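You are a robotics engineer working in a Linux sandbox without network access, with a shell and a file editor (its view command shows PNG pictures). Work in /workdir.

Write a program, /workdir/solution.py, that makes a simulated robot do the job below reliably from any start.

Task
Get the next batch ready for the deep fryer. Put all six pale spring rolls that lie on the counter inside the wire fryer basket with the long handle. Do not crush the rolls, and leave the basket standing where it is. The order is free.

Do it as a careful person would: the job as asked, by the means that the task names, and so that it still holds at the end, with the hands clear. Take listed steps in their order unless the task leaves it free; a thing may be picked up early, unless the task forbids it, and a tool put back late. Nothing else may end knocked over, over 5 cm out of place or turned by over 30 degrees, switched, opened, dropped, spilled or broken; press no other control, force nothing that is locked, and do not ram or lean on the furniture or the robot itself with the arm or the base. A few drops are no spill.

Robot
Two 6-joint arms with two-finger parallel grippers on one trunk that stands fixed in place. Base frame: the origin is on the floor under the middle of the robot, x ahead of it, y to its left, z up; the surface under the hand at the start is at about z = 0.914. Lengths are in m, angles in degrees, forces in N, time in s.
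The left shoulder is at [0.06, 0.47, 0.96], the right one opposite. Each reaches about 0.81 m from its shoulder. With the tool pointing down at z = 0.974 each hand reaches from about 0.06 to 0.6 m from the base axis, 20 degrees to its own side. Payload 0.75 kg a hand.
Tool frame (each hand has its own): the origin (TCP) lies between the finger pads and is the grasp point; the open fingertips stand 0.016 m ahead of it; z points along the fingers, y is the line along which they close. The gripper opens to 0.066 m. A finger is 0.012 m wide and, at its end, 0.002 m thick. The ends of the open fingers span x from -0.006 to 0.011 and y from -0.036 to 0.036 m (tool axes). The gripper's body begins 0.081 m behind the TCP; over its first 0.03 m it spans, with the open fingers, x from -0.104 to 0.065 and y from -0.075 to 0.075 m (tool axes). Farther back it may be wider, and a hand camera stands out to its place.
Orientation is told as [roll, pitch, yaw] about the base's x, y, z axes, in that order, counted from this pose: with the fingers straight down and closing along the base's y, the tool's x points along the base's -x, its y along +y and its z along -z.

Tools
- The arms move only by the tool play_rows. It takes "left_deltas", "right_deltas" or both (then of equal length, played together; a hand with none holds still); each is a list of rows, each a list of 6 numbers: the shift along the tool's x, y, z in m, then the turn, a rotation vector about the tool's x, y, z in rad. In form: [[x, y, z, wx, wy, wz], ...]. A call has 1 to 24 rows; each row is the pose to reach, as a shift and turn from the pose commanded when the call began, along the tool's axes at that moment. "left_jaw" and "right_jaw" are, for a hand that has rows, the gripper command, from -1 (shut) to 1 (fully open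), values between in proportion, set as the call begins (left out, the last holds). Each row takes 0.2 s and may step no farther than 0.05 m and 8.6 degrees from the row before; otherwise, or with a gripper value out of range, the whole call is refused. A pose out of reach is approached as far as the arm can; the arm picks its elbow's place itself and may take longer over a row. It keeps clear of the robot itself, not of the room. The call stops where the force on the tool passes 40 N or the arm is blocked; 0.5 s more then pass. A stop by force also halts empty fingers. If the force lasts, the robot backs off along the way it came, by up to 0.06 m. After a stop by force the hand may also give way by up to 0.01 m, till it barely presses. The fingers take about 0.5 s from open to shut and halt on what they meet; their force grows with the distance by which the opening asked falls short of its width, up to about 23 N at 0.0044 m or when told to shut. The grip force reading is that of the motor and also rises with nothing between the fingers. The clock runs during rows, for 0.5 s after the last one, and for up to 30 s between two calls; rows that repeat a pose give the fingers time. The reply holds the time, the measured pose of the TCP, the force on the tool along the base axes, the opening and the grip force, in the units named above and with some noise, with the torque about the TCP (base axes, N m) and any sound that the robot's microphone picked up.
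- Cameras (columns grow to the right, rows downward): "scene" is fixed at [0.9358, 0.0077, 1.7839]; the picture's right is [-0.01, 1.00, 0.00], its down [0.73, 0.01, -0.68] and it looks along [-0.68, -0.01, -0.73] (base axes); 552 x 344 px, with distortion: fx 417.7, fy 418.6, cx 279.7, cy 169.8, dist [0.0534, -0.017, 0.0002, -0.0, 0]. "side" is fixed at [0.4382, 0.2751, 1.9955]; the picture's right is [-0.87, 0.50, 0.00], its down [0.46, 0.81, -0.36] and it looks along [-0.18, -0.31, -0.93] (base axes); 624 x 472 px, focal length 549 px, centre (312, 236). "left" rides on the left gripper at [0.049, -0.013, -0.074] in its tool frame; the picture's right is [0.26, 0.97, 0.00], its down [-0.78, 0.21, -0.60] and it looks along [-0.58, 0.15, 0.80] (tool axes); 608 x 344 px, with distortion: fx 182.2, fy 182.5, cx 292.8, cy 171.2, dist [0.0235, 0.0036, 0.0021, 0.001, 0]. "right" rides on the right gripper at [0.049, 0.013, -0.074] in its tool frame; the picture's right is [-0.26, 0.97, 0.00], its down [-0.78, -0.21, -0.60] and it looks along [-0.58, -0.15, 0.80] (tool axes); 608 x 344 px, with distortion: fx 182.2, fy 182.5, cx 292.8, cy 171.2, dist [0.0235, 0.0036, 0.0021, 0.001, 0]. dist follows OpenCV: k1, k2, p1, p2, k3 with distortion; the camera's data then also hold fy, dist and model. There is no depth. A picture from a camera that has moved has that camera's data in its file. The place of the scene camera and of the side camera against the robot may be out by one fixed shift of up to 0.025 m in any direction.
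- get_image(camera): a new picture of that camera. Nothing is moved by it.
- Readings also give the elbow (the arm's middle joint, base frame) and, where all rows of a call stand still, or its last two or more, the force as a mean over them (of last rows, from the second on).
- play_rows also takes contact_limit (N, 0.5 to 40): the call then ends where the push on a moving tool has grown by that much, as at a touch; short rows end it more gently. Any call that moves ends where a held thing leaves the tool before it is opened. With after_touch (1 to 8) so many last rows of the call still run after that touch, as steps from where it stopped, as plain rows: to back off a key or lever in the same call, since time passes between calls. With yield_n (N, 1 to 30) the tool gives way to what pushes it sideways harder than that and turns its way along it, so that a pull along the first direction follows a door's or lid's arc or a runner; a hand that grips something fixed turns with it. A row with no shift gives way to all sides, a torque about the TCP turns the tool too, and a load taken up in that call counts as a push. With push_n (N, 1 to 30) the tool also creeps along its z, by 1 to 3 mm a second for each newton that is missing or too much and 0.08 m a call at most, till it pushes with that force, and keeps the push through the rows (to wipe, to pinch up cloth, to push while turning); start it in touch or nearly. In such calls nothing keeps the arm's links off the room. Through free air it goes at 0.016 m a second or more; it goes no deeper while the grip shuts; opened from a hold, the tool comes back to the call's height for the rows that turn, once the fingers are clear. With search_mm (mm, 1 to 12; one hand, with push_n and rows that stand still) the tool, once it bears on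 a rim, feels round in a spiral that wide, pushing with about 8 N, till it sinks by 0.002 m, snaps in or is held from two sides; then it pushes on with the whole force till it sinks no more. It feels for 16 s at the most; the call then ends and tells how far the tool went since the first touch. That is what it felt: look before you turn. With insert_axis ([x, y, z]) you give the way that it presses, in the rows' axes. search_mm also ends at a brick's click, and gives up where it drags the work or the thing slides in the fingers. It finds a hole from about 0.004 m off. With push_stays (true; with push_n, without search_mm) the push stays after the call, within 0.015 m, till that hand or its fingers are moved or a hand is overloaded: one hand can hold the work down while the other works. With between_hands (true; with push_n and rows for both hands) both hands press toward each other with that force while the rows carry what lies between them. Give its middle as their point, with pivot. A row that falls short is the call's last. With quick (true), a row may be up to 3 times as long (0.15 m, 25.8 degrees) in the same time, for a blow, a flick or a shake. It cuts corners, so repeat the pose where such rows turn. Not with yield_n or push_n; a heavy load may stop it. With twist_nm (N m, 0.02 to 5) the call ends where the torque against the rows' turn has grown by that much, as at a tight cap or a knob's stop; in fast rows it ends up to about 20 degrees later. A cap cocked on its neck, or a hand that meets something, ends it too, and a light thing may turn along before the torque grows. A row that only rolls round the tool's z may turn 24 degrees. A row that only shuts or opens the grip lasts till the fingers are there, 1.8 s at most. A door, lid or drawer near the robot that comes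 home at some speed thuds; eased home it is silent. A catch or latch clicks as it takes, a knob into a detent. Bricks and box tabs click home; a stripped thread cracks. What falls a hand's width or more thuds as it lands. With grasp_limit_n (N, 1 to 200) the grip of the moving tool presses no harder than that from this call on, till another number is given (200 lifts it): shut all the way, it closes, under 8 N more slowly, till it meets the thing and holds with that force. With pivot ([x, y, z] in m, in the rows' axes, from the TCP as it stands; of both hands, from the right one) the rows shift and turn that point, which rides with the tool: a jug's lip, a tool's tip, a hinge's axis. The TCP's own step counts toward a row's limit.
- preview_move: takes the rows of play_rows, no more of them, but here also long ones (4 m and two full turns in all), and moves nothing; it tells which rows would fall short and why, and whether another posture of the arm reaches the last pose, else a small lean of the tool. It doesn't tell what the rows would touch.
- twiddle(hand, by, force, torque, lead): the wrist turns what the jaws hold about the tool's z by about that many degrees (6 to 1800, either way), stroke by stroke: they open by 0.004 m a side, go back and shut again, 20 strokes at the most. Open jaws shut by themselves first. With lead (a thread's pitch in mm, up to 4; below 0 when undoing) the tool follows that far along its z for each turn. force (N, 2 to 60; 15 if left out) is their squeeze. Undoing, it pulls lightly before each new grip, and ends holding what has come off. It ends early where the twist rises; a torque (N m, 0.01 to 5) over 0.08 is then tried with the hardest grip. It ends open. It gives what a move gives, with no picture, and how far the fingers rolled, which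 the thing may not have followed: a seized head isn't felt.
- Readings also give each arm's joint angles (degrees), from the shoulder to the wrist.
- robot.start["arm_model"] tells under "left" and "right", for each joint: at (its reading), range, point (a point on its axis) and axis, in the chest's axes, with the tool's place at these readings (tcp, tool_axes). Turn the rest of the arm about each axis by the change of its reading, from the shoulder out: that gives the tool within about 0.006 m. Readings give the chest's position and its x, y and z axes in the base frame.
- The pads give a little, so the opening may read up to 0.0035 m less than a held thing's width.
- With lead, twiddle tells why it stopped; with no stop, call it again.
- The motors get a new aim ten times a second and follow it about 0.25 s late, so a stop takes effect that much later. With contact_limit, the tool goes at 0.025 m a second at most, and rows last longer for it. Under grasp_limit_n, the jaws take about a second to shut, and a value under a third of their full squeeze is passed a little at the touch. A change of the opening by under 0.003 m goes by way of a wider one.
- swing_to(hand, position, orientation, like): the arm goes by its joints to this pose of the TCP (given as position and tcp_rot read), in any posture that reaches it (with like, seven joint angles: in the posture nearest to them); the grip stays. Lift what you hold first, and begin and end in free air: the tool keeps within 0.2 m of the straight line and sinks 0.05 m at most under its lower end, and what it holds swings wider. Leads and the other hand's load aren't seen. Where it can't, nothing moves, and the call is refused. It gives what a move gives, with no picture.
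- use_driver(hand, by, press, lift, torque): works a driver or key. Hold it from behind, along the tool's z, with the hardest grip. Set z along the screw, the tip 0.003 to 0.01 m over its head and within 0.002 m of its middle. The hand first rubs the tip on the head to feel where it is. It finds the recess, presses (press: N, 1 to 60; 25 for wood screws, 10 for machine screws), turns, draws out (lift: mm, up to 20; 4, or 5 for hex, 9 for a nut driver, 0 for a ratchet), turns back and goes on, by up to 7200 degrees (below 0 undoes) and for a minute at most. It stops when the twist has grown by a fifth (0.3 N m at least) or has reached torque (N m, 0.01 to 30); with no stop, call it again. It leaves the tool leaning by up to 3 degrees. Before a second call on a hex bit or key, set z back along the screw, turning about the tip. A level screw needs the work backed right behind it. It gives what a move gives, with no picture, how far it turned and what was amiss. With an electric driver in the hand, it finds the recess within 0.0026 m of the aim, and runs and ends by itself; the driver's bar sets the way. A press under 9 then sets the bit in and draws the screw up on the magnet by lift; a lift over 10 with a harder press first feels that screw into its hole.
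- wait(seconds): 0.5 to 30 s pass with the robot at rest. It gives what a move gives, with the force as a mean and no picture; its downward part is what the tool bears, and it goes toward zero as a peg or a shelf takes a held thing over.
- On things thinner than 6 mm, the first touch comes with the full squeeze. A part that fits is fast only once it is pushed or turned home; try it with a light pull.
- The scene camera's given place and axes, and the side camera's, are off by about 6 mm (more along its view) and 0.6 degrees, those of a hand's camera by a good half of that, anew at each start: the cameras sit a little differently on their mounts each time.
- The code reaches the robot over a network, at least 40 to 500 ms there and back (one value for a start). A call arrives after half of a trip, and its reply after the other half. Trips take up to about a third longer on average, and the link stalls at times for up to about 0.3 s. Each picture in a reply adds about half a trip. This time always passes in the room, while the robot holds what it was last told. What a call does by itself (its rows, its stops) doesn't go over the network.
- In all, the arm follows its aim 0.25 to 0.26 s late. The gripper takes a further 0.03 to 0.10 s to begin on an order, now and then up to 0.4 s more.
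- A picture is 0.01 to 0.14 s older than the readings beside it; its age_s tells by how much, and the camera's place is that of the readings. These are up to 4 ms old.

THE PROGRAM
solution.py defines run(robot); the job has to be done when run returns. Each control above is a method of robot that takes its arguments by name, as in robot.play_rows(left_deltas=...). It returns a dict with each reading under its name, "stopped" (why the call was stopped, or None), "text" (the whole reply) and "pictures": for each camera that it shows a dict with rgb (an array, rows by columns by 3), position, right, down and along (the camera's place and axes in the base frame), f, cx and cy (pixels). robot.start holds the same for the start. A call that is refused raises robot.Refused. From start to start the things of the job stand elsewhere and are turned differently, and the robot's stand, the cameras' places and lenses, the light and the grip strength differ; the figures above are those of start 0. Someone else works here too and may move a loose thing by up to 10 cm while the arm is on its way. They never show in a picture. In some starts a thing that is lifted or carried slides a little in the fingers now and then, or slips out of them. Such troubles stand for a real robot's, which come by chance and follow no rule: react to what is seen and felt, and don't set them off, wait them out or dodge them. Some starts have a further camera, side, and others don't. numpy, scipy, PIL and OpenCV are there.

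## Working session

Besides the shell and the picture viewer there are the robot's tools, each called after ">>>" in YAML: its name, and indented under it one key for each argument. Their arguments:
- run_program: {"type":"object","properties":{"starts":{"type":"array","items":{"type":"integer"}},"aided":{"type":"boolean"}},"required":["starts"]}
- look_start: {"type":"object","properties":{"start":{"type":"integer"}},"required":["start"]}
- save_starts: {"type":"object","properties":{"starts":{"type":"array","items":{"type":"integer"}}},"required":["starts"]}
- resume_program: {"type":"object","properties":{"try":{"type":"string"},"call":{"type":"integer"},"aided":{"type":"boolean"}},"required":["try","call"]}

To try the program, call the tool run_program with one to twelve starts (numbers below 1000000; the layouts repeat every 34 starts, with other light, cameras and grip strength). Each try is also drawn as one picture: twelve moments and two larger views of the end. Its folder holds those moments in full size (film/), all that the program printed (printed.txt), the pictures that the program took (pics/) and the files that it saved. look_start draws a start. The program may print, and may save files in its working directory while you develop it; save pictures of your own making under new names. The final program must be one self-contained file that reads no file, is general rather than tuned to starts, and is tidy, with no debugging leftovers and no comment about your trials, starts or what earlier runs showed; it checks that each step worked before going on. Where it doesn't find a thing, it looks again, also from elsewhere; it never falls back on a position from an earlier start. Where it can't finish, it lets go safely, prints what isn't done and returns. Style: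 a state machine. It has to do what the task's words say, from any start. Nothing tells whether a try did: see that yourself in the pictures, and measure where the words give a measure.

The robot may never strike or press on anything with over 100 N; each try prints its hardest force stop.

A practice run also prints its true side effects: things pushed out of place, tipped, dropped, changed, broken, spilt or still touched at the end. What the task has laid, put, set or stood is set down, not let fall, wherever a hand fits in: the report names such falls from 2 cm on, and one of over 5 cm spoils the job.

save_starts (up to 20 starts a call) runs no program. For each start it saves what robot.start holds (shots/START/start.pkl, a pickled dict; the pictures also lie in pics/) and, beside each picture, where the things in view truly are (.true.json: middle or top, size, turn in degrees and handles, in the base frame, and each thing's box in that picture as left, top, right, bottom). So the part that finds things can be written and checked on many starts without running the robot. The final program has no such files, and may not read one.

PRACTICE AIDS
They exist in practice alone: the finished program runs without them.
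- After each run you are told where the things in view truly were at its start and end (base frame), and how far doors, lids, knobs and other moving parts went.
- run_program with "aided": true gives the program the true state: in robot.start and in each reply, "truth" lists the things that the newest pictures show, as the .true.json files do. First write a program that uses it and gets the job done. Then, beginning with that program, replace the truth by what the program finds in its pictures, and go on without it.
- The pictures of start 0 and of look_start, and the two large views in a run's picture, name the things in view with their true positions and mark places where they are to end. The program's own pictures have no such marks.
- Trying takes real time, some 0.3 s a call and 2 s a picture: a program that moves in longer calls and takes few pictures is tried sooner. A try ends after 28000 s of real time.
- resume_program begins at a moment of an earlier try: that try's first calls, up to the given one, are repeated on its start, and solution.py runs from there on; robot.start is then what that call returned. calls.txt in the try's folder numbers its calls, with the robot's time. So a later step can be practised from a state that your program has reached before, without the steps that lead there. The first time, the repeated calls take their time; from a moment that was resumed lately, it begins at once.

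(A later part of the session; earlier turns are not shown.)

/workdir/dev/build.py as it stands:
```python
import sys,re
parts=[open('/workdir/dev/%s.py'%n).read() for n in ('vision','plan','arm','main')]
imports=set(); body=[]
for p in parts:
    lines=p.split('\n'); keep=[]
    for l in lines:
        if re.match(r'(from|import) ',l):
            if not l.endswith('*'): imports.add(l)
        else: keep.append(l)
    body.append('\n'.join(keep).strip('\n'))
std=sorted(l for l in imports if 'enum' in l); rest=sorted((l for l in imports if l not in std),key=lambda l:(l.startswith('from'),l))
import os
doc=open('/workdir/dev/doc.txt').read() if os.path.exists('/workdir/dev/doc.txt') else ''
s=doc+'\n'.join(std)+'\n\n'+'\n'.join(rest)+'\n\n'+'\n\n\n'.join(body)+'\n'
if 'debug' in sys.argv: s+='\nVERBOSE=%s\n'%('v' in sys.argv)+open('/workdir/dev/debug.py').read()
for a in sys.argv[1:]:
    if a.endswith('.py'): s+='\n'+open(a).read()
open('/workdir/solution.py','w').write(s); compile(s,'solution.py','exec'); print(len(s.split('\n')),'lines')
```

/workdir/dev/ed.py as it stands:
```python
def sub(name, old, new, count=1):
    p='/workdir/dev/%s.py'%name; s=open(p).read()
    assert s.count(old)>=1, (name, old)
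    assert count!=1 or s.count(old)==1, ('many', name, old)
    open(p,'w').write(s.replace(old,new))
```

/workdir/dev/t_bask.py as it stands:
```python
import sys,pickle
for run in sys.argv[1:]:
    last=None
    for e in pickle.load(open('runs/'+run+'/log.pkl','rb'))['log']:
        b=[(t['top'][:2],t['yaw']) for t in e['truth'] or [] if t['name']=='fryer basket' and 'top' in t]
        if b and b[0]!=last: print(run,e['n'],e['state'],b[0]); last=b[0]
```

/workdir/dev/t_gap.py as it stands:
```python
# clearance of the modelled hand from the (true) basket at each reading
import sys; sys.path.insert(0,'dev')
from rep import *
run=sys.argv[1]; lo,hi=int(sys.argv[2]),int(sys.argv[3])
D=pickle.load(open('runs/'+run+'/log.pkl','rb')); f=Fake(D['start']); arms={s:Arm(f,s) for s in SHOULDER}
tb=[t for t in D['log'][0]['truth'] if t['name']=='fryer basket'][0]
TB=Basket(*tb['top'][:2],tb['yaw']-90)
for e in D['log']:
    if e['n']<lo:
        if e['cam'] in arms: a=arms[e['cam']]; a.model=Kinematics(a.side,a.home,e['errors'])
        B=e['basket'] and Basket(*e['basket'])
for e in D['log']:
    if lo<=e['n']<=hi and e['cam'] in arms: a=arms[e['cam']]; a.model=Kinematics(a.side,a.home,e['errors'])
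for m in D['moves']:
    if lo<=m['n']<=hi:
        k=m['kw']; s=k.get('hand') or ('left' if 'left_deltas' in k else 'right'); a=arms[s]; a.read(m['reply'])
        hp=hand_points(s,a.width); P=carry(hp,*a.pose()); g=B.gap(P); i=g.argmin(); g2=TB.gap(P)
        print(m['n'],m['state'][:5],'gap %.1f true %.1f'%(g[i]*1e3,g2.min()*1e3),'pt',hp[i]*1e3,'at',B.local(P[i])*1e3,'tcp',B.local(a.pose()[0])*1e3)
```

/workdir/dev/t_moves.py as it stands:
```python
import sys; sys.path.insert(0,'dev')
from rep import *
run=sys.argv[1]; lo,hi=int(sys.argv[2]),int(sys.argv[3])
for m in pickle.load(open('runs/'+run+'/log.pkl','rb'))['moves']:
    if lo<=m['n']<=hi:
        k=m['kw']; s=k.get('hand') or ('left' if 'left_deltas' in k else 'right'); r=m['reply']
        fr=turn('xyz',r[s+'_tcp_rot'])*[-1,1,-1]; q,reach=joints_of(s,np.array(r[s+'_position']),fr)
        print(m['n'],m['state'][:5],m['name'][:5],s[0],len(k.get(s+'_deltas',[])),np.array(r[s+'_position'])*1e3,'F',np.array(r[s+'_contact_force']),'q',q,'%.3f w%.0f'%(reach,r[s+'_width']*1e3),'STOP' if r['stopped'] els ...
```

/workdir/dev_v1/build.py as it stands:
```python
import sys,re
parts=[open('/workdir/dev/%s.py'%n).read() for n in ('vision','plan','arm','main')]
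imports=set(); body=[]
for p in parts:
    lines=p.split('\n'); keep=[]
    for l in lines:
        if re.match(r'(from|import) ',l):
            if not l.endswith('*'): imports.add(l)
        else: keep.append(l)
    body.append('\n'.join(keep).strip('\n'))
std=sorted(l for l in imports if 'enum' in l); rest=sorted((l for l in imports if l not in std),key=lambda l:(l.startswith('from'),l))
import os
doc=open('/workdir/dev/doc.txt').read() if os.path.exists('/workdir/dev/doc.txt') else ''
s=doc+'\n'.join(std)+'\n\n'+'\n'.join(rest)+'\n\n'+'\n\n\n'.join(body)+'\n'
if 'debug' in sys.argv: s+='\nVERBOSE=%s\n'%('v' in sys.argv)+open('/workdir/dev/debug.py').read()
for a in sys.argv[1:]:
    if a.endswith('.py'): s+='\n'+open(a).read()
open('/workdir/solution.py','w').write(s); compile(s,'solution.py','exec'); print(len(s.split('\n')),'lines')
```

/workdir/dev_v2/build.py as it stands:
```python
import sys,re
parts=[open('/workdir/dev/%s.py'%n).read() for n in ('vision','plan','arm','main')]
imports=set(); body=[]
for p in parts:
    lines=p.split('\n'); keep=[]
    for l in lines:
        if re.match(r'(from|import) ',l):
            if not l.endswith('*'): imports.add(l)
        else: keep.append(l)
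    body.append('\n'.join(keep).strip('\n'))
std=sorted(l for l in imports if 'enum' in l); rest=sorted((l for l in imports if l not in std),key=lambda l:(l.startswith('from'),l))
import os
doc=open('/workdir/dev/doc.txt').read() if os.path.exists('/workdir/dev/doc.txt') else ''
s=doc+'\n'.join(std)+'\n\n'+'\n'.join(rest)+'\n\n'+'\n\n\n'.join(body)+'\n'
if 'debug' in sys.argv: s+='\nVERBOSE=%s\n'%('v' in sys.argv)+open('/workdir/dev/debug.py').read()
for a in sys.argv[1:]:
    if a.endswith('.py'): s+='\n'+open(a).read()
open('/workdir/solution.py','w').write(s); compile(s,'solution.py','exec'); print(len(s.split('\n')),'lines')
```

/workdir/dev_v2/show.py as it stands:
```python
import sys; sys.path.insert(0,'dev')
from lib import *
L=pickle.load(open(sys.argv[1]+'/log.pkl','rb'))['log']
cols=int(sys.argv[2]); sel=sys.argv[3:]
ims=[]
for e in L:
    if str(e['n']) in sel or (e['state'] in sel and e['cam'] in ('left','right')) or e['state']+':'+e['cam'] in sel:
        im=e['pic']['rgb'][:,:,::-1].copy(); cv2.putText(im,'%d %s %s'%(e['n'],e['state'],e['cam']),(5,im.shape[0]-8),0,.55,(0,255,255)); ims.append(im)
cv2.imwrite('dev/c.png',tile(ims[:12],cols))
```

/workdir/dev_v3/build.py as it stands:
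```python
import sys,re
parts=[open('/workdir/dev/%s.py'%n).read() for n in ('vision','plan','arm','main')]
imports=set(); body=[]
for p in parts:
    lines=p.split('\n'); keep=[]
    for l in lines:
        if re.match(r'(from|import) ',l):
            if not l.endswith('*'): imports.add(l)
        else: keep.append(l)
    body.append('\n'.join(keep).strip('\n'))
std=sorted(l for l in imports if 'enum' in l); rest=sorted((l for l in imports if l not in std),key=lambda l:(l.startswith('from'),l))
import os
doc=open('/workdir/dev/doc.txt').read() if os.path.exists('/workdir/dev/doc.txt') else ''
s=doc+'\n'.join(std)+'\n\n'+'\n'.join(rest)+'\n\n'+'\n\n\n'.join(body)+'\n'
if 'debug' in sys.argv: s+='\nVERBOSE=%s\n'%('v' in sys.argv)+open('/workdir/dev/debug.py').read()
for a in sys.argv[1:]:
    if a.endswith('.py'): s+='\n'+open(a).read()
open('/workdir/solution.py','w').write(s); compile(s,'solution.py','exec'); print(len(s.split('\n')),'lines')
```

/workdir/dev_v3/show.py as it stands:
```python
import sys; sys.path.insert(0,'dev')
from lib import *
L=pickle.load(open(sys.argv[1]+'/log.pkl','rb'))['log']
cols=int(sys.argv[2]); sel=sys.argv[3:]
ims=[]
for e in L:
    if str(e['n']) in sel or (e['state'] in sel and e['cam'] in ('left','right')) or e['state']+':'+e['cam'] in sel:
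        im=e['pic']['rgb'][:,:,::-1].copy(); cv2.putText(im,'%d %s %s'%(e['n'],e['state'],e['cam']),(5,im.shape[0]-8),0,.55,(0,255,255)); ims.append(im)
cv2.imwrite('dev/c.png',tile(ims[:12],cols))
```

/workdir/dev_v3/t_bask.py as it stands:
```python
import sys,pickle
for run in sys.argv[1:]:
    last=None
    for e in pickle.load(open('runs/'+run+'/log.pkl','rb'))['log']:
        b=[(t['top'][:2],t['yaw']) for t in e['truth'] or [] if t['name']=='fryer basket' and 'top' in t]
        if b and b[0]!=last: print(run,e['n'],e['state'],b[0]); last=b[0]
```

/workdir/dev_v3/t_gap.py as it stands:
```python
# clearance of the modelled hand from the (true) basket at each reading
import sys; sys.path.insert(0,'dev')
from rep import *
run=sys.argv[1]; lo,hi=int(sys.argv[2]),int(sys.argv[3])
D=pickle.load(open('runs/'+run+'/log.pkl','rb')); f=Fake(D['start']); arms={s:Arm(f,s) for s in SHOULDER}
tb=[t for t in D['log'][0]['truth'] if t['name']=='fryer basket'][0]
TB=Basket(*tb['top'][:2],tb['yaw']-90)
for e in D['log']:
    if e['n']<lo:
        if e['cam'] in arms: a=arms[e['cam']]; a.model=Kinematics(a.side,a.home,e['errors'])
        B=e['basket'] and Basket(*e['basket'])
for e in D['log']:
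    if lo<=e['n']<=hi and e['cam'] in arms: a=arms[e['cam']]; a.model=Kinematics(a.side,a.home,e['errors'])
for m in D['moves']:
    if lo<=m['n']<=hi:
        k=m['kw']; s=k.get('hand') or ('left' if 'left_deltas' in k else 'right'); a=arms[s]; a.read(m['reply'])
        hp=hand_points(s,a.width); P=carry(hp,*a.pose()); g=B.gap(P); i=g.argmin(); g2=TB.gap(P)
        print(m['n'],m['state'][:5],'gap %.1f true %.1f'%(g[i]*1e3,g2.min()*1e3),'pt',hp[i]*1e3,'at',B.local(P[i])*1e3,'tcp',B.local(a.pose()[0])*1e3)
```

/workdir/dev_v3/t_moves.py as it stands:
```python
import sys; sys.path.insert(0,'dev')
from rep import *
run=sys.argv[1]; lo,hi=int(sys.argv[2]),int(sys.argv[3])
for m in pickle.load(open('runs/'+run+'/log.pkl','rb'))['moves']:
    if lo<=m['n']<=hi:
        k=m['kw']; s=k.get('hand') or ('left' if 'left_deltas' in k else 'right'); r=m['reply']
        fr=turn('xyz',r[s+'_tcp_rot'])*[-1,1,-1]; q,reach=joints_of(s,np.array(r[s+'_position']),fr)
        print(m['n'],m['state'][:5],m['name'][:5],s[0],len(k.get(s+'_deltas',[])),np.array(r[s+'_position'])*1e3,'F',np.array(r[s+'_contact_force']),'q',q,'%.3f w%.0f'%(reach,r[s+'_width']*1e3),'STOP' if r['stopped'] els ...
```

```bash
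cd /workdir; for i in $(seq 0 33); do ls shots/$i/pics 2>/dev/null | grep -q side || echo -n "$i "; done; echo "<- no side"; python3 dev/build.py debug
```

```text
<- no side
1596 lines
```

>>> run_program:
  starts: [35,37,38,39,41,42,44,45]
  aided: true

```text
start 35: the program ran to its end; ended at 429 s after 210 calls; force stops 0; side effects: none; picture: runs/015_start35/film.png
truly, at the start (base frame, m): spring roll middle [0.544, -0.177, 0.926], turned 171.0 degrees; fryer basket top [0.44, -0.05, 0.918], turned 90.0 degrees; spring roll middle [0.453, -0.291, 0.925], turned 124.0 degrees; spring roll middle [0.392, -0.411, 0.926], turned -89.0 degrees; spring roll middle [0.515, 0.11, 0.926], turned 93.0 degrees; spring roll middle [0.422, 0.108, 0.926], turned 72.0 degrees; spring roll middle [0.325, 0.101, 0.927], turned -146.0 degrees; tea towel middle [0.399, 0.36, 0.917], its own corners [[0.304, 0.222, 0.915], [0.31, 0.221, 0.917], [0.31, 0.231, 0.918], [0.307, 0.233, 0.919]], 26% lying open; trivet middle [0.44, 0.67, 0.923], turned -90.0 degrees; raw chicken nugget middle [0.6, -0.52, 0.933], turned -89.0 degrees; raw chicken nugget middle [0.642, -0.486, 0.933], turned 94.0 degrees; raw chicken nugget middle [0.642, -0.554, 0.933], turned -93.0 degrees; kitchen scale tare button middle [0.569, 0.225, 0.933], slid to -0.0 (shut 0.0, open 0.002); dinner plate middle [0.665, -0.52, 0.926], turned -90.0 degrees
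truly, at the end (base frame, m): spring roll middle [0.385, -0.061, 0.931], turned 85.0 degrees; fryer basket top [0.44, -0.05, 0.918], turned 90.0 degrees; spring roll middle [0.462, -0.045, 0.948], turned 86.0 degrees; spring roll middle [0.503, -0.046, 0.94], turned -101.0 degrees; spring roll middle [0.475, -0.059, 0.93], turned 85.0 degrees; spring roll middle [0.44, -0.057, 0.931], turned 87.0 degrees; spring roll middle [0.519, -0.074, 0.931], turned 66.0 degrees; tea towel middle [0.399, 0.36, 0.917], its own corners [[0.304, 0.222, 0.915], [0.31, 0.221, 0.917], [0.31, 0.231, 0.918], [0.307, 0.233, 0.919]], 26% lying open; trivet middle [0.44, 0.67, 0.923], turned -90.0 degrees; raw chicken nugget middle [0.6, -0.52, 0.933], turned -89.0 degrees; raw chicken nugget middle [0.642, -0.486, 0.933], turned 94.0 degrees; raw chicken nugget middle [0.642, -0.554, 0.933], turned -93.0 degrees; kitchen scale tare button middle [0.569, 0.225, 0.933], slid to -0.0 (shut 0.0, open 0.002); dinner plate middle [0.665, -0.52, 0.926], turned -90.0 degrees
truly, parts that move: kitchen scale tare button slides from 0 (shut) to 2 (open) mm: -0 at the start, -0 to -0 on the way, -0 at the end
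Done: 6 rolls are in the basket.

start 37: the program ran to its end; ended at 410 s after 210 calls; force stops 0; side effects: none; picture: runs/015_start37/film.png
truly, at the start (base frame, m): spring roll middle [0.534, -0.27, 0.926], turned -130.0 degrees; fryer basket top [0.488, 0.019, 0.918], turned 89.0 degrees; spring roll middle [0.467, -0.13, 0.925], turned -173.0 degrees; spring roll middle [0.416, -0.275, 0.926], turned 85.0 degrees; spring roll middle [0.546, 0.18, 0.926], turned 16.0 degrees; spring roll middle [0.464, 0.21, 0.926], turned -92.0 degrees; spring roll middle [0.361, 0.204, 0.927], turned -24.0 degrees; tea towel middle [0.449, 0.41, 0.917], its own corners [[0.354, 0.272, 0.915], [0.36, 0.271, 0.917], [0.36, 0.281, 0.918], [0.357, 0.283, 0.919]], 26% lying open; trivet middle [0.49, 0.72, 0.923], turned -90.0 degrees; raw chicken nugget middle [0.65, -0.47, 0.933], turned -89.0 degrees; kitchen scale tare button middle [0.619, 0.275, 0.933], slid to -0.0 (shut 0.0, open 0.002)
truly, at the end (base frame, m): spring roll middle [0.521, 0.033, 0.93], turned -96.0 degrees; fryer basket top [0.488, 0.019, 0.918], turned 89.0 degrees; spring roll middle [0.535, 0.009, 0.949], turned -96.0 degrees; spring roll middle [0.555, 0.03, 0.93], turned 86.0 degrees; spring roll middle [0.511, 0.028, 0.95], turned -96.0 degrees; spring roll middle [0.49, 0.017, 0.933], turned -96.0 degrees; spring roll middle [0.464, 0.03, 0.931], turned -96.0 degrees; tea towel middle [0.449, 0.41, 0.917], its own corners [[0.354, 0.272, 0.915], [0.36, 0.271, 0.917], [0.36, 0.281, 0.918], [0.357, 0.283, 0.919]], 26% lying open; trivet middle [0.49, 0.72, 0.923], turned -90.0 degrees; raw chicken nugget middle [0.65, -0.47, 0.933], turned -89.0 degrees; kitchen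 scale tare button middle [0.619, 0.275, 0.933], slid to -0.0 (shut 0.0, open 0.002)
truly, parts that move: kitchen scale tare button slides from 0 (shut) to 2 (open) mm: -0 at the start, -0 to -0 on the way, -0 at the end; left cupboard door turns from 0 (shut) to 108 (open) degrees: 0 at the start, 0 to 0 on the way, 0 at the end
Done: 6 rolls are in the basket.

start 38: the program ran to its end; ended at 384 s after 210 calls; force stops 0; side effects: none; picture: runs/015_start38/film.png
truly, at the start (base frame, m): spring roll middle [0.617, -0.2, 0.926], turned 3.0 degrees; fryer basket top [0.525, -0.003, 0.918], turned 101.0 degrees; spring roll middle [0.42, -0.256, 0.925], turned -8.0 degrees; spring roll middle [0.525, -0.221, 0.926], turned 86.0 degrees; spring roll middle [0.531, 0.21, 0.926], turned -90.0 degrees; spring roll middle [0.48, 0.219, 0.926], turned -96.0 degrees; spring roll middle [0.397, 0.225, 0.927], turned 46.0 degrees; tea towel middle [0.449, 0.41, 0.917], its own corners [[0.354, 0.272, 0.915], [0.36, 0.271, 0.917], [0.36, 0.281, 0.918], [0.357, 0.283, 0.919]], 26% lying open; trivet middle [0.49, 0.72, 0.923], turned -90.0 degrees; raw chicken nugget middle [0.65, -0.47, 0.933], turned -89.0 degrees; kitchen scale tare button middle [0.619, 0.275, 0.933], slid to -0.0 (shut 0.0, open 0.002)
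truly, at the end (base frame, m): spring roll middle [0.579, 0.006, 0.953], turned 76.0 degrees; fryer basket top [0.525, -0.003, 0.918], turned 101.0 degrees; spring roll middle [0.548, 0.016, 0.929], turned -87.0 degrees; spring roll middle [0.554, 0.024, 0.952], turned 76.0 degrees; spring roll middle [0.513, -0.032, 0.932], turned -31.0 degrees; spring roll middle [0.468, -0.042, 0.93], turned -45.0 degrees; spring roll middle [0.587, -0.002, 0.931], turned 101.0 degrees; tea towel middle [0.449, 0.41, 0.917], its own corners [[0.354, 0.272, 0.915], [0.36, 0.271, 0.917], [0.36, 0.281, 0.918], [0.357, 0.283, 0.919]], 26% lying open; trivet middle [0.49, 0.72, 0.923], turned -90.0 degrees; raw chicken nugget middle [0.65, -0.47, 0.933], turned -89.0 degrees; kitchen scale tare button middle [0.619, 0.275, 0.933], slid to -0.0 (shut 0.0, open 0.002)
truly, parts that move: kitchen scale tare button slides from 0 (shut) to 2 (open) mm: -0 at the start, -0 to -0 on the way, -0 at the end; left cupboard door turns from 0 (shut) to 108 (open) degrees: 0 at the start, 0 to 0 on the way, 0 at the end
Done: 6 rolls are in the basket.

start 39: the program ran to its end; ended at 401 s after 209 calls; force stops 0; side effects: none; picture: runs/015_start39/film.png
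truly, at the start (base frame, m): spring roll middle [0.646, -0.19, 0.926], turned -173.0 degrees; fryer basket top [0.494, 0.029, 0.918], turned 75.0 degrees; spring roll middle [0.52, -0.23, 0.925], turned -90.0 degrees; spring roll middle [0.434, -0.251, 0.926], turned -44.0 degrees; spring roll middle [0.607, 0.194, 0.926], turned 150.0 degrees; spring roll middle [0.52, 0.21, 0.926], turned -90.0 degrees; spring roll middle [0.425, 0.233, 0.927], turned 8.0 degrees; tea towel middle [0.499, 0.41, 0.917], its own corners [[0.404, 0.272, 0.915], [0.41, 0.271, 0.917], [0.41, 0.281, 0.918], [0.407, 0.283, 0.919]], 26% lying open; trivet middle [0.54, 0.72, 0.923], turned -90.0 degrees
truly, at the end (base frame, m): spring roll middle [0.555, 0.026, 0.953], turned -127.0 degrees; fryer basket top [0.494, 0.029, 0.918], turned 75.0 degrees; spring roll middle [0.516, 0.035, 0.929], turned -103.0 degrees; spring roll middle [0.55, 0.02, 0.93], turned -101.0 degrees; spring roll middle [0.506, 0.014, 0.953], turned 68.0 degrees; spring roll middle [0.455, 0.04, 0.947], turned -67.0 degrees; spring roll middle [0.443, 0.015, 0.931], turned 7.0 degrees; tea towel middle [0.499, 0.41, 0.917], its own corners [[0.404, 0.272, 0.915], [0.41, 0.271, 0.917], [0.41, 0.281, 0.918], [0.407, 0.283, 0.919]], 26% lying open; trivet middle [0.54, 0.72, 0.923], turned -90.0 degrees
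truly, parts that move: kitchen scale tare button slides from 0 (shut) to 2 (open) mm: -0 at the start, -0 to -0 on the way, -0 at the end; right cupboard door turns from 0 (shut) to 108 (open) degrees: 0 at the start, 0 to 0 on the way, 0 at the end; left cupboard door turns from 0 (shut) to 108 (open) degrees: 0 at the start, 0 to 0 on the way, 0 at the end
Done: 6 rolls are in the basket.

start 41: the program ran to its end; ended at 425 s after 240 calls; force stops 1, the hardest at 40 N; side effects: none; picture: runs/015_start41/film.png
truly, at the start (base frame, m): spring roll middle [0.522, -0.097, 0.926], turned 169.0 degrees; fryer basket top [0.44, 0.05, 0.918], turned 90.0 degrees; spring roll middle [0.336, -0.086, 0.925], turned -19.0 degrees; spring roll middle [0.388, -0.29, 0.926], turned 17.0 degrees; spring roll middle [0.496, 0.252, 0.926], turned 69.0 degrees; spring roll middle [0.42, 0.26, 0.926], turned -90.0 degrees; spring roll middle [0.342, 0.272, 0.927], turned 141.0 degrees; tea towel middle [0.399, 0.46, 0.917], its own corners [[0.304, 0.322, 0.915], [0.31, 0.321, 0.917], [0.31, 0.331, 0.918], [0.307, 0.333, 0.919]], 26% lying open; kitchen scale tare button middle [0.569, 0.325, 0.933], slid to -0.0 (shut 0.0, open 0.002); raw chicken nugget middle [0.6, -0.42, 0.933], turned -89.0 degrees; trivet middle [0.44, 0.77, 0.923], turned -90.0 degrees; raw chicken nugget middle [0.642, -0.454, 0.933], turned -93.0 degrees; raw chicken nugget middle [0.642, -0.386, 0.933], turned 94.0 degrees; kitchen scale middle [0.655, 0.38, 0.923], turned -90.0 degrees; dinner plate middle [0.665, -0.42, 0.926], turned -90.0 degrees
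truly, at the end (base frame, m): spring roll middle [0.534, 0.047, 0.929], turned -95.0 degrees; fryer basket top [0.442, 0.053, 0.918], turned 89.0 degrees; spring roll middle [0.504, 0.051, 0.929], turned 83.0 degrees; spring roll middle [0.471, 0.067, 0.93], turned 80.0 degrees; spring roll middle [0.388, 0.067, 0.93], turned 88.0 degrees; spring roll middle [0.454, 0.056, 0.95], turned 84.0 degrees; spring roll middle [0.434, 0.062, 0.931], turned -93.0 degrees; tea towel middle [0.399, 0.46, 0.917], its own corners [[0.304, 0.322, 0.915], [0.31, 0.321, 0.917], [0.31, 0.331, 0.918], [0.307, 0.333, 0.919]], 26% lying open; kitchen scale tare button middle [0.569, 0.325, 0.933], slid to -0.0 (shut 0.0, open 0.002); raw chicken nugget middle [0.6, -0.42, 0.933], turned -89.0 degrees; trivet middle [0.44, 0.77, 0.923], turned -90.0 degrees; raw chicken nugget middle [0.642, -0.454, 0.933], turned -93.0 degrees; raw chicken nugget middle [0.642, -0.386, 0.933], turned 94.0 degrees; kitchen scale middle [0.655, 0.38, 0.923], turned -90.0 degrees; dinner plate middle [0.665, -0.42, 0.926], turned -90.0 degrees
truly, parts that move: kitchen scale tare button slides from 0 (shut) to 2 (open) mm: -0 at the start, -0 to -0 on the way, -0 at the end; left cupboard door turns from 0 (shut) to 108 (open) degrees: 0 at the start, 0 to 0 on the way, 0 at the end
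GRASP was cut short: stopped in row 5 (right hand): the force on the tool passed its limit at 40 N (the readings are from after the stop); the commanded pose is now the measured one
Done: 6 rolls are in the basket.

start 42: the program ran to its end; ended at 378 s after 207 calls; force stops 0; side effects: spring roll was let fall 3 cm into its place; picture: runs/015_start42/film.png
truly, at the start (base frame, m): spring roll middle [0.583, -0.129, 0.926], turned 19.0 degrees; fryer basket top [0.44, 0.05, 0.918], turned 90.0 degrees; spring roll middle [0.442, -0.091, 0.925], turned 167.0 degrees; spring roll middle [0.46, -0.24, 0.926], turned 105.0 degrees; spring roll middle [0.578, 0.212, 0.926], turned -59.0 degrees; spring roll middle [0.462, 0.266, 0.926], turned 15.0 degrees; spring roll middle [0.318, 0.264, 0.927], turned -76.0 degrees; tea towel middle [0.399, 0.46, 0.917], its own corners [[0.304, 0.322, 0.915], [0.31, 0.321, 0.917], [0.31, 0.331, 0.918], [0.307, 0.333, 0.919]], 26% lying open; kitchen scale tare button middle [0.569, 0.325, 0.933], slid to -0.0 (shut 0.0, open 0.002); raw chicken nugget middle [0.6, -0.42, 0.933], turned -89.0 degrees; trivet middle [0.44, 0.77, 0.923], turned -90.0 degrees; raw chicken nugget middle [0.642, -0.454, 0.933], turned -93.0 degrees; raw chicken nugget middle [0.642, -0.386, 0.933], turned 94.0 degrees; kitchen scale middle [0.655, 0.38, 0.923], turned -90.0 degrees; dinner plate middle [0.665, -0.42, 0.926], turned -90.0 degrees
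truly, at the end (base frame, m): spring roll middle [0.446, 0.06, 0.93], turned 87.0 degrees; fryer basket top [0.44, 0.05, 0.918], turned 90.0 degrees; spring roll middle [0.468, 0.051, 0.945], turned 83.0 degrees; spring roll middle [0.491, 0.065, 0.93], turned 79.0 degrees; spring roll middle [0.433, 0.045, 0.95], turned -94.0 degrees; spring roll middle [0.385, 0.061, 0.93], turned 86.0 degrees; spring roll middle [0.415, 0.04, 0.931], turned -94.0 degrees; tea towel middle [0.399, 0.46, 0.917], its own corners [[0.304, 0.322, 0.915], [0.31, 0.321, 0.917], [0.31, 0.331, 0.918], [0.307, 0.333, 0.919]], 26% lying open; kitchen scale tare button middle [0.569, 0.325, 0.933], slid to -0.0 (shut 0.0, open 0.002); raw chicken nugget middle [0.6, -0.42, 0.933], turned -89.0 degrees; trivet middle [0.44, 0.77, 0.923], turned -90.0 degrees; raw chicken nugget middle [0.642, -0.454, 0.933], turned -93.0 degrees; raw chicken nugget middle [0.642, -0.386, 0.933], turned 94.0 degrees; kitchen scale middle [0.655, 0.38, 0.923], turned -90.0 degrees; dinner plate middle [0.665, -0.42, 0.926], turned -90.0 degrees
truly, parts that move: kitchen scale tare button slides from 0 (shut) to 2 (open) mm: -0 at the start, -0 to -0 on the way, -0 at the end; left cupboard door turns from 0 (shut) to 108 (open) degrees: 0 at the start, 0 to 0 on the way, 0 at the end
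Done: 6 rolls are in the basket.

start 44: the program ran to its end; ended at 391 s after 198 calls; force stops 0; side effects: spring roll was let fall 2 cm into its place; picture: runs/015_start44/film.png
truly, at the start (base frame, m): spring roll middle [0.474, -0.202, 0.926], turned 12.0 degrees; fryer basket top [0.44, 0.023, 0.918], turned 89.0 degrees; spring roll middle [0.456, -0.262, 0.925], turned -176.0 degrees; spring roll middle [0.431, -0.129, 0.926], turned 161.0 degrees; spring roll middle [0.646, 0.225, 0.926], turned 10.0 degrees; spring roll middle [0.466, 0.23, 0.926], turned -74.0 degrees; spring roll middle [0.362, 0.211, 0.927], turned 40.0 degrees; tea towel middle [0.449, 0.46, 0.917], its own corners [[0.354, 0.322, 0.915], [0.36, 0.321, 0.917], [0.36, 0.331, 0.918], [0.357, 0.333, 0.919]], 26% lying open; kitchen scale tare button middle [0.619, 0.325, 0.933], slid to -0.0 (shut 0.0, open 0.002); raw chicken nugget middle [0.65, -0.42, 0.933], turned -89.0 degrees; trivet middle [0.49, 0.77, 0.923], turned -90.0 degrees
truly, at the end (base frame, m): spring roll middle [0.409, 0.023, 0.93], turned 95.0 degrees; fryer basket top [0.44, 0.023, 0.918], turned 89.0 degrees; spring roll middle [0.493, 0.037, 0.929], turned -85.0 degrees; spring roll middle [0.464, 0.031, 0.93], turned 95.0 degrees; spring roll middle [0.48, 0.013, 0.95], turned -85.0 degrees; spring roll middle [0.438, 0.014, 0.934], turned 95.0 degrees; spring roll middle [0.415, 0.019, 0.956], turned 69.0 degrees; tea towel middle [0.449, 0.46, 0.917], its own corners [[0.354, 0.322, 0.915], [0.36, 0.321, 0.917], [0.36, 0.331, 0.918], [0.357, 0.333, 0.919]], 26% lying open; kitchen scale tare button middle [0.619, 0.325, 0.933], slid to -0.0 (shut 0.0, open 0.002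); trivet middle [0.49, 0.77, 0.923], turned -90.0 degrees; raw chicken nugget middle [0.65, -0.42, 0.933], turned -89.0 degrees
truly, parts that move: kitchen scale tare button slides from 0 (shut) to 2 (open) mm: -0 at the start, -0 to -0 on the way, -0 at the end
Done: 6 rolls are in the basket.

start 45: the program ran to its end; ended at 482 s after 212 calls; force stops 0; side effects: none; picture: runs/015_start45/film.png
truly, at the start (base frame, m): spring roll middle [0.379, -0.254, 0.926], turned 168.0 degrees; fryer basket top [0.439, 0.007, 0.918], turned 78.0 degrees; spring roll middle [0.369, -0.314, 0.925], turned 176.0 degrees; spring roll middle [0.398, -0.189, 0.926], turned 171.0 degrees; spring roll middle [0.503, 0.24, 0.926], turned 76.0 degrees; spring roll middle [0.385, 0.178, 0.926], turned -3.0 degrees; spring roll middle [0.37, 0.284, 0.927], turned 165.0 degrees; tea towel middle [0.399, 0.46, 0.917], its own corners [[0.304, 0.322, 0.915], [0.31, 0.321, 0.917], [0.31, 0.331, 0.918], [0.307, 0.333, 0.919]], 26% lying open; raw chicken nugget middle [0.6, -0.42, 0.933], turned -89.0 degrees; kitchen scale tare button middle [0.569, 0.325, 0.933], slid to -0.0 (shut 0.0, open 0.002); trivet middle [0.44, 0.77, 0.923], turned -90.0 degrees; raw chicken nugget middle [0.642, -0.454, 0.933], turned -93.0 degrees; raw chicken nugget middle [0.642, -0.386, 0.933], turned 94.0 degrees; kitchen scale middle [0.655, 0.38, 0.923], turned -90.0 degrees; dinner plate middle [0.665, -0.42, 0.926], turned -90.0 degrees
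truly, at the end (base frame, m): spring roll middle [0.456, 0.002, 0.93], turned 77.0 degrees; fryer basket top [0.439, 0.007, 0.918], turned 78.0 degrees; spring roll middle [0.512, 0.0, 0.929], turned -104.0 degrees; spring roll middle [0.433, 0.008, 0.943], turned -104.0 degrees; spring roll middle [0.467, 0.006, 0.952], turned -104.0 degrees; spring roll middle [0.414, 0.026, 0.93], turned 76.0 degrees; spring roll middle [0.482, -0.001, 0.933], turned 75.0 degrees; tea towel middle [0.399, 0.46, 0.917], its own corners [[0.304, 0.322, 0.915], [0.31, 0.321, 0.917], [0.31, 0.331, 0.918], [0.307, 0.333, 0.919]], 26% lying open; raw chicken nugget middle [0.6, -0.42, 0.933], turned -89.0 degrees; kitchen scale tare button middle [0.569, 0.325, 0.933], slid to -0.0 (shut 0.0, open 0.002); raw chicken nugget middle [0.642, -0.454, 0.933], turned -93.0 degrees; raw chicken nugget middle [0.642, -0.386, 0.933], turned 94.0 degrees; kitchen scale middle [0.655, 0.38, 0.923], turned -90.0 degrees; dinner plate middle [0.665, -0.42, 0.926], turned -90.0 degrees
truly, parts that move: kitchen scale tare button slides from 0 (shut) to 2 (open) mm: -0 at the start, -0 to -0 on the way, -0 at the end
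Done: 6 rolls are in the basket.
```

```bash
cd /workdir; grep -n -B22 -A14 "stopped" runs/015_start41/trace.txt | cut -c1-170; python3 dev/t_bask.py 015_start41
```

```text
28-APPROACH  (call 62, t=122)
29-    sight 64 [523.  -97.3] 169 score 1.00 al 1 ac -0 z 0 yaw 0 tilt 0
30-    way [  0.  -20.   40.    0.   -8.3  -6.1] cost,gap [33.3  8.6]
31-GRASP  (call 65, t=133)
32-    sight 69 [522.5 -96.9] 168 score 1.00 al 1 ac 0 z 0 yaw 1 tilt 0
33-      follow 71 err mm [ 1.5 -0.5  3.1] F 14
34-      close 72 -> 0.0229 4.8 N
35-CARRY  (call 74, t=149)
36-    held 77 [ 5.4 18.1 -8.1] slid 5.1 match 0.57>0.73 w 0.0229 true [ 8.1 -2.5 13.8]
37-    place [ 31.6  -9.9 -89.8   6.8  30.9   3.1  -8.1   0. ] cost,gap,fall,strain [20.3 17.1 12.6  0. ]
38-SET_DOWN  (call 78, t=160)
39-      follow 82 err mm [-0.3  0.6 -0. ] F 12
40-INSPECT  (call 86, t=173)
41-    laid 3/0 4/-1 true inside 2
42-CHOOSE  (call 88, t=176)
43-    waiting 251,178,89(0.55) 211,-19,66(0.55) 425,259,90(0.97) 502,252,68(0.97) 346,271,142(0.95) 344,-92,160(1.00)
44-    plan right [343.6 -91.9] [ 55.  -13.8  85.7 -25.5 -49.8   9.4  -0.  -22.6] cost 47
45-APPROACH  (call 90, t=176)
46-    sight 93 [339.8 -86.7] 160 score 1.00 al 4 ac 1 z -1 yaw 1 tilt 1
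47-    way [  0.   -4.   50.    4.   -0.  -22.6] cost,gap [27.5  4.1]
48-GRASP  (call 94, t=187)
49-    sight 98 [336.6 -85.2] 161 score 1.00 al 0 ac 1 z -1 yaw 0 tilt 1
50:    call 100 stopped: stopped in row 5 (right hand): the force on the tool passed its limit at 40 N (the readings are from after the stop); the commanded pose is now t
51:!! GRASP was cut short: stopped in row 5 (right hand): the force on the tool passed its limit at 40 N (the readings are from after the stop); the commanded pose is now
52-RECOVER  (call 100, t=197)
53-INSPECT  (call 103, t=202)
54-    laid 5/0 4/-1 true inside 2
55-CHOOSE  (call 105, t=204)
56-    waiting 251,178,89(0.55) 425,259,90(0.97) 341,-90,161(1.00) 502,252,68(0.97) 346,271,142(0.95)
57-    plan left [346.  270.9] [-4.3  9.4 89.9 -1.  -2.8  3.  -6.9 -1.3] cost 12
58-APPROACH  (call 109, t=213)
59-    sight 111 [346.  268.6] 142 score 1.00 al 5 ac -0 z 1 yaw -1 tilt 0
60-    way [ 1.   0.  62.   0.  -6.9 -1.3] cost,gap [ 0.7 36.2]
61-GRASP  (call 112, t=216)
62-    sight 115 [345.1 267.8] 141 score 1.00 al 5 ac -1 z 1 yaw -0 tilt 0
63-      follow 117 err mm [-0.7  0.9 -1.3] F 9
64-      close 119 -> 0.0263 4.0 N
65-CARRY  (call 121, t=231)
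015_start41 1 find_basket ([0.44, 0.05], 90.0)
015_start41 105 inspect ([0.442, 0.053], 89.0)
```

```bash
cd /workdir; for r in 42 44; do echo == $r; grep "place\|laid\|held\|RELAY" runs/015_start$r/trace.txt | cut -c1-150; done; grep -c "MOVED\|UNSURE" runs/015*/trace.txt; grep -h "held" runs/015*/trace.txt | grep -v "slid 0.0" | cut -c1-130; grep -h "None" runs/015*/trace.txt | grep sight
```

```text
== 42
    held 52 [ 9.2  6.  17.2] slid 0.0 match 0.83>0.84 w 0.0248 true [7.3 0.3 2.5]
    place [ 42.6  11.8  78.2 -11.4 -31.2   3.   17.2   0. ] cost,gap,fall,strain [15.5 18.2 12.1  0. ]
    laid 3/0 true inside 1
    held 78 [24.6 -7.4 34.5] slid 0.0 match 0.74>0.77 w 0.0229 true [24.6  2.7 -9.8]
    place [ 2.5 10.2 84.7 -2.7 -8.9  3.  34.5  0. ] cost,gap,fall,strain [11.8 18.   5.2  0. ]
    laid 2/0 5/0 true inside 2
    held 106 [23.   8.8 -0.5] slid 0.0 match 0.86>0.87 w 0.0226 true [24.5 -0.7  7.2]
    place [ 35.4  -7.4 -89.9   7.6  34.3   3.   -0.5   0. ] cost,gap,fall,strain [18.8 16.5  8.7  0. ]
    laid 6/0 3/0 3/2 true inside 3
    held 137 [-7.4  5.3 -3.1] slid 0.0 match 0.82>0.82 w 0.0259 true [-7.2  1.   4. ]
    place [-40.8  10.4  90.1   8.7  12.5   3.2  -3.1   0. ] cost,gap,fall,strain [23.7 12.8 10.1  0. ]
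    laid 7/0 2/0 6/3 3/0 true inside 4
    held 167 [  8.1   9.8 -14.5] slid 0.0 match 0.87>0.87 w 0.0252 true [8.  1.7 6. ]
    place [-16.4 -10.1  90.3  -5.6   0.1   3.  -14.5   0. ] cost,gap,fall,strain [19.8 20.4  5.4  0. ]
    laid 5/0 2/0 3/-3 4/0 5/-6 true inside 5
    held 193 [ 27.  15. -20.] slid 0.0 match 0.82>0.84 w 0.0233 true [25.3  1.  14. ]
    place [-10.5  -7.7  90.8  -8.1  -1.4   3.  -20.    0. ] cost,gap,fall,strain [22.5 23.   5.1  0. ]
    laid 5/0 4/0 4/-2 2/0 5/-10 2/-4 true inside 6
== 44
    held 48 [21.5  0.  11.8] slid 5.0 match 0.07>0.76 w 0.0238 true [16.1 -0.9  3.5]
    place [ 47.8   9.6  90.  -10.8 -22.9   3.   15.4   0. ] cost,gap,fall,strain [12.6 19.8 11.6  0. ]
    laid 2/-1 true inside 1
    held 75 [ 10.8   6.4 -15.1] slid 0.0 match 0.75>0.81 w 0.0221 true [15.   0.1  6.2]
    place [-13.4  -2.2 -90.3   1.8   1.3   5.6 -15.1   0. ] cost,gap,fall,strain [16.7 15.6  7.   0. ]
    laid 5/-1 5/0 true inside 2
    held 102 [ 13.   10.7 -13.4] slid 0.0 match 0.88>0.88 w 0.0238 true [14.   2.4  9.8]
    place [ 24.7  12.5 -77.4 -10.8  30.4   3.  -13.4   0. ] cost,gap,fall,strain [17.5 17.4  5.8  0. ]
    laid 3/-1 3/0 3/0 true inside 3
    held 131 [ 19.3  10.9 -25.4] slid 0.0 match 0.80>0.80 w 0.0226 true [16.3 -2.7 11.1]
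    place [ 34.5 -10.4  90.   -7.3 -10.2   3.  -25.4   0. ] cost,gap,fall,strain [16.9 17.9  7.   0. ]
    laid 1/-1 1/0 2/0 5/-1 true inside 4
    held 158 [ 5.9  3.1 11. ] slid 0.0 match 0.62>0.68 w 0.0264 true [9.2 2.3 2.5]
    place [ -7.3  -8.8 -90.   -1.2   7.5   3.   11.    0. ] cost,gap,fall,strain [20.  17.6  6.1  0. ]
    laid 2/-1 2/0 3/0 2/-1 8/-12 true inside 5
    held 184 [ 21.3   9.  -16.4] slid 0.0 match 0.89>0.89 w 0.0262 true [15.1 -0.5  6. ]
    place [-20.2 -10.3  73.  -11.   -7.9   3.  -16.4   0. ] cost,gap,fall,strain [31.5 18.3 12.   0. ]
    laid 3/-1 7/0 3/0 5/-2 6/-8 7/-9 true inside 6
runs/015_start35/trace.txt:0
runs/015_start37/trace.txt:2
runs/015_start38/trace.txt:0
runs/015_start39/trace.txt:0
runs/015_start41/trace.txt:3
runs/015_start42/trace.txt:0
runs/015_start44/trace.txt:0
runs/015_start45/trace.txt:0
    held 82 [14.1  0.5 19.9] slid 1.6 match 0.46>0.74 w 0.0224 true [15.8 -1.5  2.4]
    held 109 [25.6  8.7 -1.6] slid 8.5 match 0.40>0.84 w 0.0227 true [28.5 -1.5 11.5]
    held 111 [26.3 10.4 -5.7] slid 5.2 match 0.61>0.84 w 0.0227 true [29.5 -1.  13.2]
    held 54 [20.8  5.1 14.6] slid 7.8 match 0.40>0.71 w 0.0239 true [29.5  2.2 -4.8]
    held 114 [10.6  2.4 32.1] slid 3.3 match 0.34>0.81 w 0.0224 true [14.2  2.4 -2. ]
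    held 77 [ 5.4 18.1 -8.1] slid 5.1 match 0.57>0.73 w 0.0229 true [ 8.1 -2.5 13.8]
    held 224 [23.6 11.2 -3.4] slid 10.3 match 0.45>0.83 w 0.0232 true [33.2 -2.1  7.5]
    held 48 [21.5  0.  11.8] slid 5.0 match 0.07>0.76 w 0.0238 true [16.1 -0.9  3.5]
    sight 93 None
    sight 182 None
```

```bash
cd /workdir; python3 dev/t_gap.py 015_start41 91 102; python3 dev/t_moves.py 015_start41 95 103;  grep -A22 "plan right \[34[0-9]" runs/015_start41/trace.txt | tail -22 | cut -c1-150; sed -n 3,7p runs/015_start41/trace.txt; grep -B3 -A6 "MOVED\|UNSURE" runs/015_start41/trace.txt runs/015_start37/trace.txt | cut -d/ -f2- | cut -c5-150; python3 dev/show.py runs/015_start41 2 93 94 98 105
```

```text
91 appro gap 53.5 true 53.5 pt [ -4.  -35.9  16. ] at [-89.7 -99.4 160.1] tcp [-118.9 -125.6  164.6]
92 appro gap 12.8 true 10.2 pt [ -9.  -41.9   2. ] at [-120.7 -100.2   98.4] tcp [-125.8 -142.8   97.3]
95 grasp gap 16.6 true 14.0 pt [-14.  -40.9 -12. ] at [-126.1 -100.1  108.7] tcp [-125.8 -142.5   94. ]
96 grasp gap 11.4 true 11.5 pt [ 23.  -46.9 -26. ] at [ -93.6 -101.4  102.3] tcp [-130.9 -135.9   73.6]
97 grasp gap 6.5 true 6.6 pt [ 28.  -52.8 -40. ] at [-85.5 -96.5  95.1] tcp [-128.8 -133.6   51.3]
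99 grasp gap 1.8 true 1.8 pt [ 28.  -54.2 -40. ] at [-83.8 -91.8  91.2] tcp [-127.  -129.1   45.8]
100 grasp gap 1.2 true 1.2 pt [ 28.  -51.8 -40. ] at [-83.9 -91.2  91.3] tcp [-125.5 -124.5   44.2]
101 recov gap 1.2 true 1.3 pt [ 28.  -51.9 -40. ] at [-83.8 -91.2  91.4] tcp [-125.4 -124.6   44.3]
102 recov gap 64.9 true 64.2 pt [ -4.  -27.9  16. ] at [-126.6 -104.6  168.9] tcp [-134.4 -135.8  172.8]
95 grasp play_ r 2 [ 319.   -96.2 1004.3] F [-4.6 -6.1 -0.7] q [  55.8   28.3   66.6   -1.2   81.9 -105.7] 0.506 w52 
96 grasp play_ r 3 [313.9 -89.7 984. ] F [ 0.6 -1.   4.1] q [  56.7   29.7   68.4   -0.9   79.4 -103.8] 0.501 w52 
97 grasp play_ r 3 [315.8 -87.3 961.7] F [0.4 0.2 4.4] q [  56.6   30.5   71.5   -0.9   74.7 -104. ] 0.492 w52 
99 grasp play_ r 3 [317.4 -82.8 956.1] F [ 0.7  0.5 15.6] q [  56.8   30.6   72.5   -1.    72.  -103.7] 0.489 w54 
100 grasp play_ r 5 [318.7 -78.1 954.3] F [-1.1 -0.6 -0.7] q [  56.8   30.1   73.8   -0.5   69.  -103.9] 0.485 w50 STOP
101 recov swing r 0 [318.8 -78.2 954.4] F [ 0.5 -1.5  6.4] q [  56.8   30.1   73.8   -0.5   69.  -103.9] 0.485 w50 
102 recov play_ r 9 [ 310.2  -89.2 1081.6] F [ 0.5  2.  -6.8] q [  56.9   14.7   73.5   -0.6   68.8 -103.9] 0.486 w50 
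103 recov play_ r 2 [ 310.   -89.4 1083. ] F [ 2.6  6.4 -2.6] q [  56.8   14.6   73.4   -0.4   68.8 -103.9] 0.486 w66 
APPROACH  (call 206, t=366)
    sight 209 [337.5 -85.3] 160 score 1.00 al 1 ac 1 z -1 yaw 1 tilt 1
    sight 211 [335.3 -84.7] 160 score 1.00 al -1 ac 1 z -1 yaw 1 tilt 1
    way [  0.  -20.   40.    0.    5.  -26.6] cost,gap [32.7 11. ]
GRASP  (call 212, t=375)
    sight 216 [330.3 -83.9] 161 score 1.00 al -6 ac 0 z -1 yaw 0 tilt 1
      follow 218 err mm [-0.4 -0.2  2.9] F 14
      close 219 -> 0.0230 4.0 N
CARRY  (call 221, t=389)
    held 224 [23.6 11.2 -3.4] slid 10.3 match 0.45>0.83 w 0.0232 true [33.2 -2.1  7.5]
    held 226 [23.6 11.2 -3.4] slid 0.0 match 0.86>0.86 w 0.0232 true [33.  -1.1  6.9]
    place [ 73.2  -7.1 -87.3  -0.8  47.1   6.5  -3.4   0. ] cost,gap,fall,strain [26.1 11.9 10.3  0.2]
SET_DOWN  (call 227, t=403)
      follow 231 err mm [-0.4 -0.6  2.9] F 5
INSPECT  (call 235, t=417)
    laid 19/-1 2/-1 2/1 8/6 4/0 5/-24 true inside 6
CHOOSE  (call 237, t=419)
    waiting 
SEARCH  (call 239, t=419)
    waiting 
FINISH  (call 240, t=425)
!! Done: 6 rolls are in the basket.
CALIBRATE  (call 2, t=0)
    basket at [444.1  49.8] -0.1 [([0.44, 0.05], 0.0)]
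    misfit [0.7 0.3 0.4 0.6 0.5 0.2 0.5 0.3 0.4 0.3] shares [0.57, 0.75]
     left [ 0.9  0.  -0.4 -1.6  0.4  1.4 -0.  -2.8 -1.8  1.  -4.4 -1.6  0.2  0.1  0. ]
     right [-1.   0.4 -0.7  2.  -0.5 -0.4  0.   2.6  5.   2.2 -2.1  2.8  0.1  0.6 -0.1]
start41/trace.txt-INSPECT  (call 159, t=292)
start41/trace.txt-    laid 6/0 5/-1 4/1 3/2 true inside 4
start41/trace.txt-CHOOSE  (call 161, t=295)
start41/trace.txt:    BASKET MOVED [447.4  53.5] -0.9 [([0.442, 0.053], -1.0)]
start41/trace.txt-    waiting 341,-91,161(1.00) 496,244,66(0.97)
start41/trace.txt-INSPECT  (call 163, t=295)
start41/trace.txt-    basket at [445.7  53.3] -0.1 [([0.442, 0.053], -1.0)]
start41/trace.txt-    laid 9/0 6/-1 6/1 2/4 true inside 4
start41/trace.txt-CHOOSE  (call 165, t=301)
start41/trace.txt:    BASKET MOVED [449.6  51.2] -2.9 [([0.442, 0.053], -1.0)]
start41/trace.txt-    waiting 341,-91,161(1.00) 501,252,69(0.97) 846,-235,33(0.55)
start41/trace.txt-INSPECT  (call 167, t=301)
start41/trace.txt-    basket at [445.5  53.3] -1.0 [([0.442, 0.053], -1.0)]
start41/trace.txt-    laid 11/0 6/-1 4/1 5/5 true inside 4
start41/trace.txt-CHOOSE  (call 169, t=307)
start41/trace.txt-    waiting 340,-90,161(1.00) 502,252,68(0.97)
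start41/trace.txt-    plan left [502.1 251.6] [-57.7  -4.7 -73.1  -7.8 -23.4   3.1   2.3 -10.2] cost 25
start41/trace.txt-APPROACH  (call 171, t=307)
start41/trace.txt-    sight 174 [499.3 251.5] 69 score 1.00 al -1 ac 3 z 0 yaw 0 tilt 2
start41/trace.txt:    BASKET MOVED [446.6  53.1] -0.7 [([0.442, 0.053], -1.0)]
start41/trace.txt-INSPECT  (call 175, t=319)
start41/trace.txt-    basket at [446.6  52. ] -0.8 [([0.442, 0.053], -1.0)]
start41/trace.txt-    laid 9/0 6/-1 5/1 3/4 true inside 4
start41/trace.txt-CHOOSE  (call 177, t=322)
start41/trace.txt-    waiting 503,255,68(1.00) 341,-91,161(1.00)
start41/trace.txt-    plan left [502.8 254.5] [-53.6   6.6  90.   -4.8  19.2   3.5  -9.7 -17.8] cost 20

start37/trace.txt-      close 43 -> 0.0256 5.6 N
start37/trace.txt-CARRY  (call 45, t=108)
start37/trace.txt-    held 47 [22.1 -1.7 18.3] slid 0.0 match 0.80>0.81 w 0.0253 true [23.6 -1.4 -0.1]
start37/trace.txt:    BASKET MOVED [489.9  25.4] 0.9 [([0.488, 0.019], -1.0)]
start37/trace.txt-INSPECT  (call 48, t=112)
start37/trace.txt-    basket at [486.1  22.4] -1.4 [([0.488, 0.019], -1.0)]
start37/trace.txt-CARRY  (call 50, t=118)
start37/trace.txt-    held 52 [22.1 -1.7 18.3] slid 0.0 match 0.74>0.78 w 0.0253 true [24.4 -0.9  0.2]
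start37/trace.txt-    place [ 46.6   8.5  90.  -12.3 -37.6   3.   18.3   0. ] cost,gap,fall,strain [13.5 18.  12.9  0. ]
start37/trace.txt-SET_DOWN  (call 53, t=123)

start37/trace.txt-INSPECT  (call 61, t=141)
start37/trace.txt-    laid 3/0 true inside 1
start37/trace.txt-CHOOSE  (call 63, t=144)
start37/trace.txt:    BASKET MOVED [488.5  22.3] -1.0 [([0.488, 0.019], -1.0)]
start37/trace.txt-    waiting 547,186,16(0.97) 464,216,89(0.94) 360,209,158(1.00) 532,-268,49(0.89) 468,-127,5(0.98)
start37/trace.txt-INSPECT  (call 65, t=144)
start37/trace.txt-    basket at [488.3  21.5] -1.0 [([0.488, 0.019], -1.0)]
start37/trace.txt-    laid 3/0 true inside 1
start37/trace.txt-CHOOSE  (call 67, t=147)
start37/trace.txt-    waiting 467,-128,7(0.98) 205,512,-3(0.51) 547,186,17(0.97) 464,216,89(0.94) 536,-263,50(0.90) 360,209,157(1.00)
```

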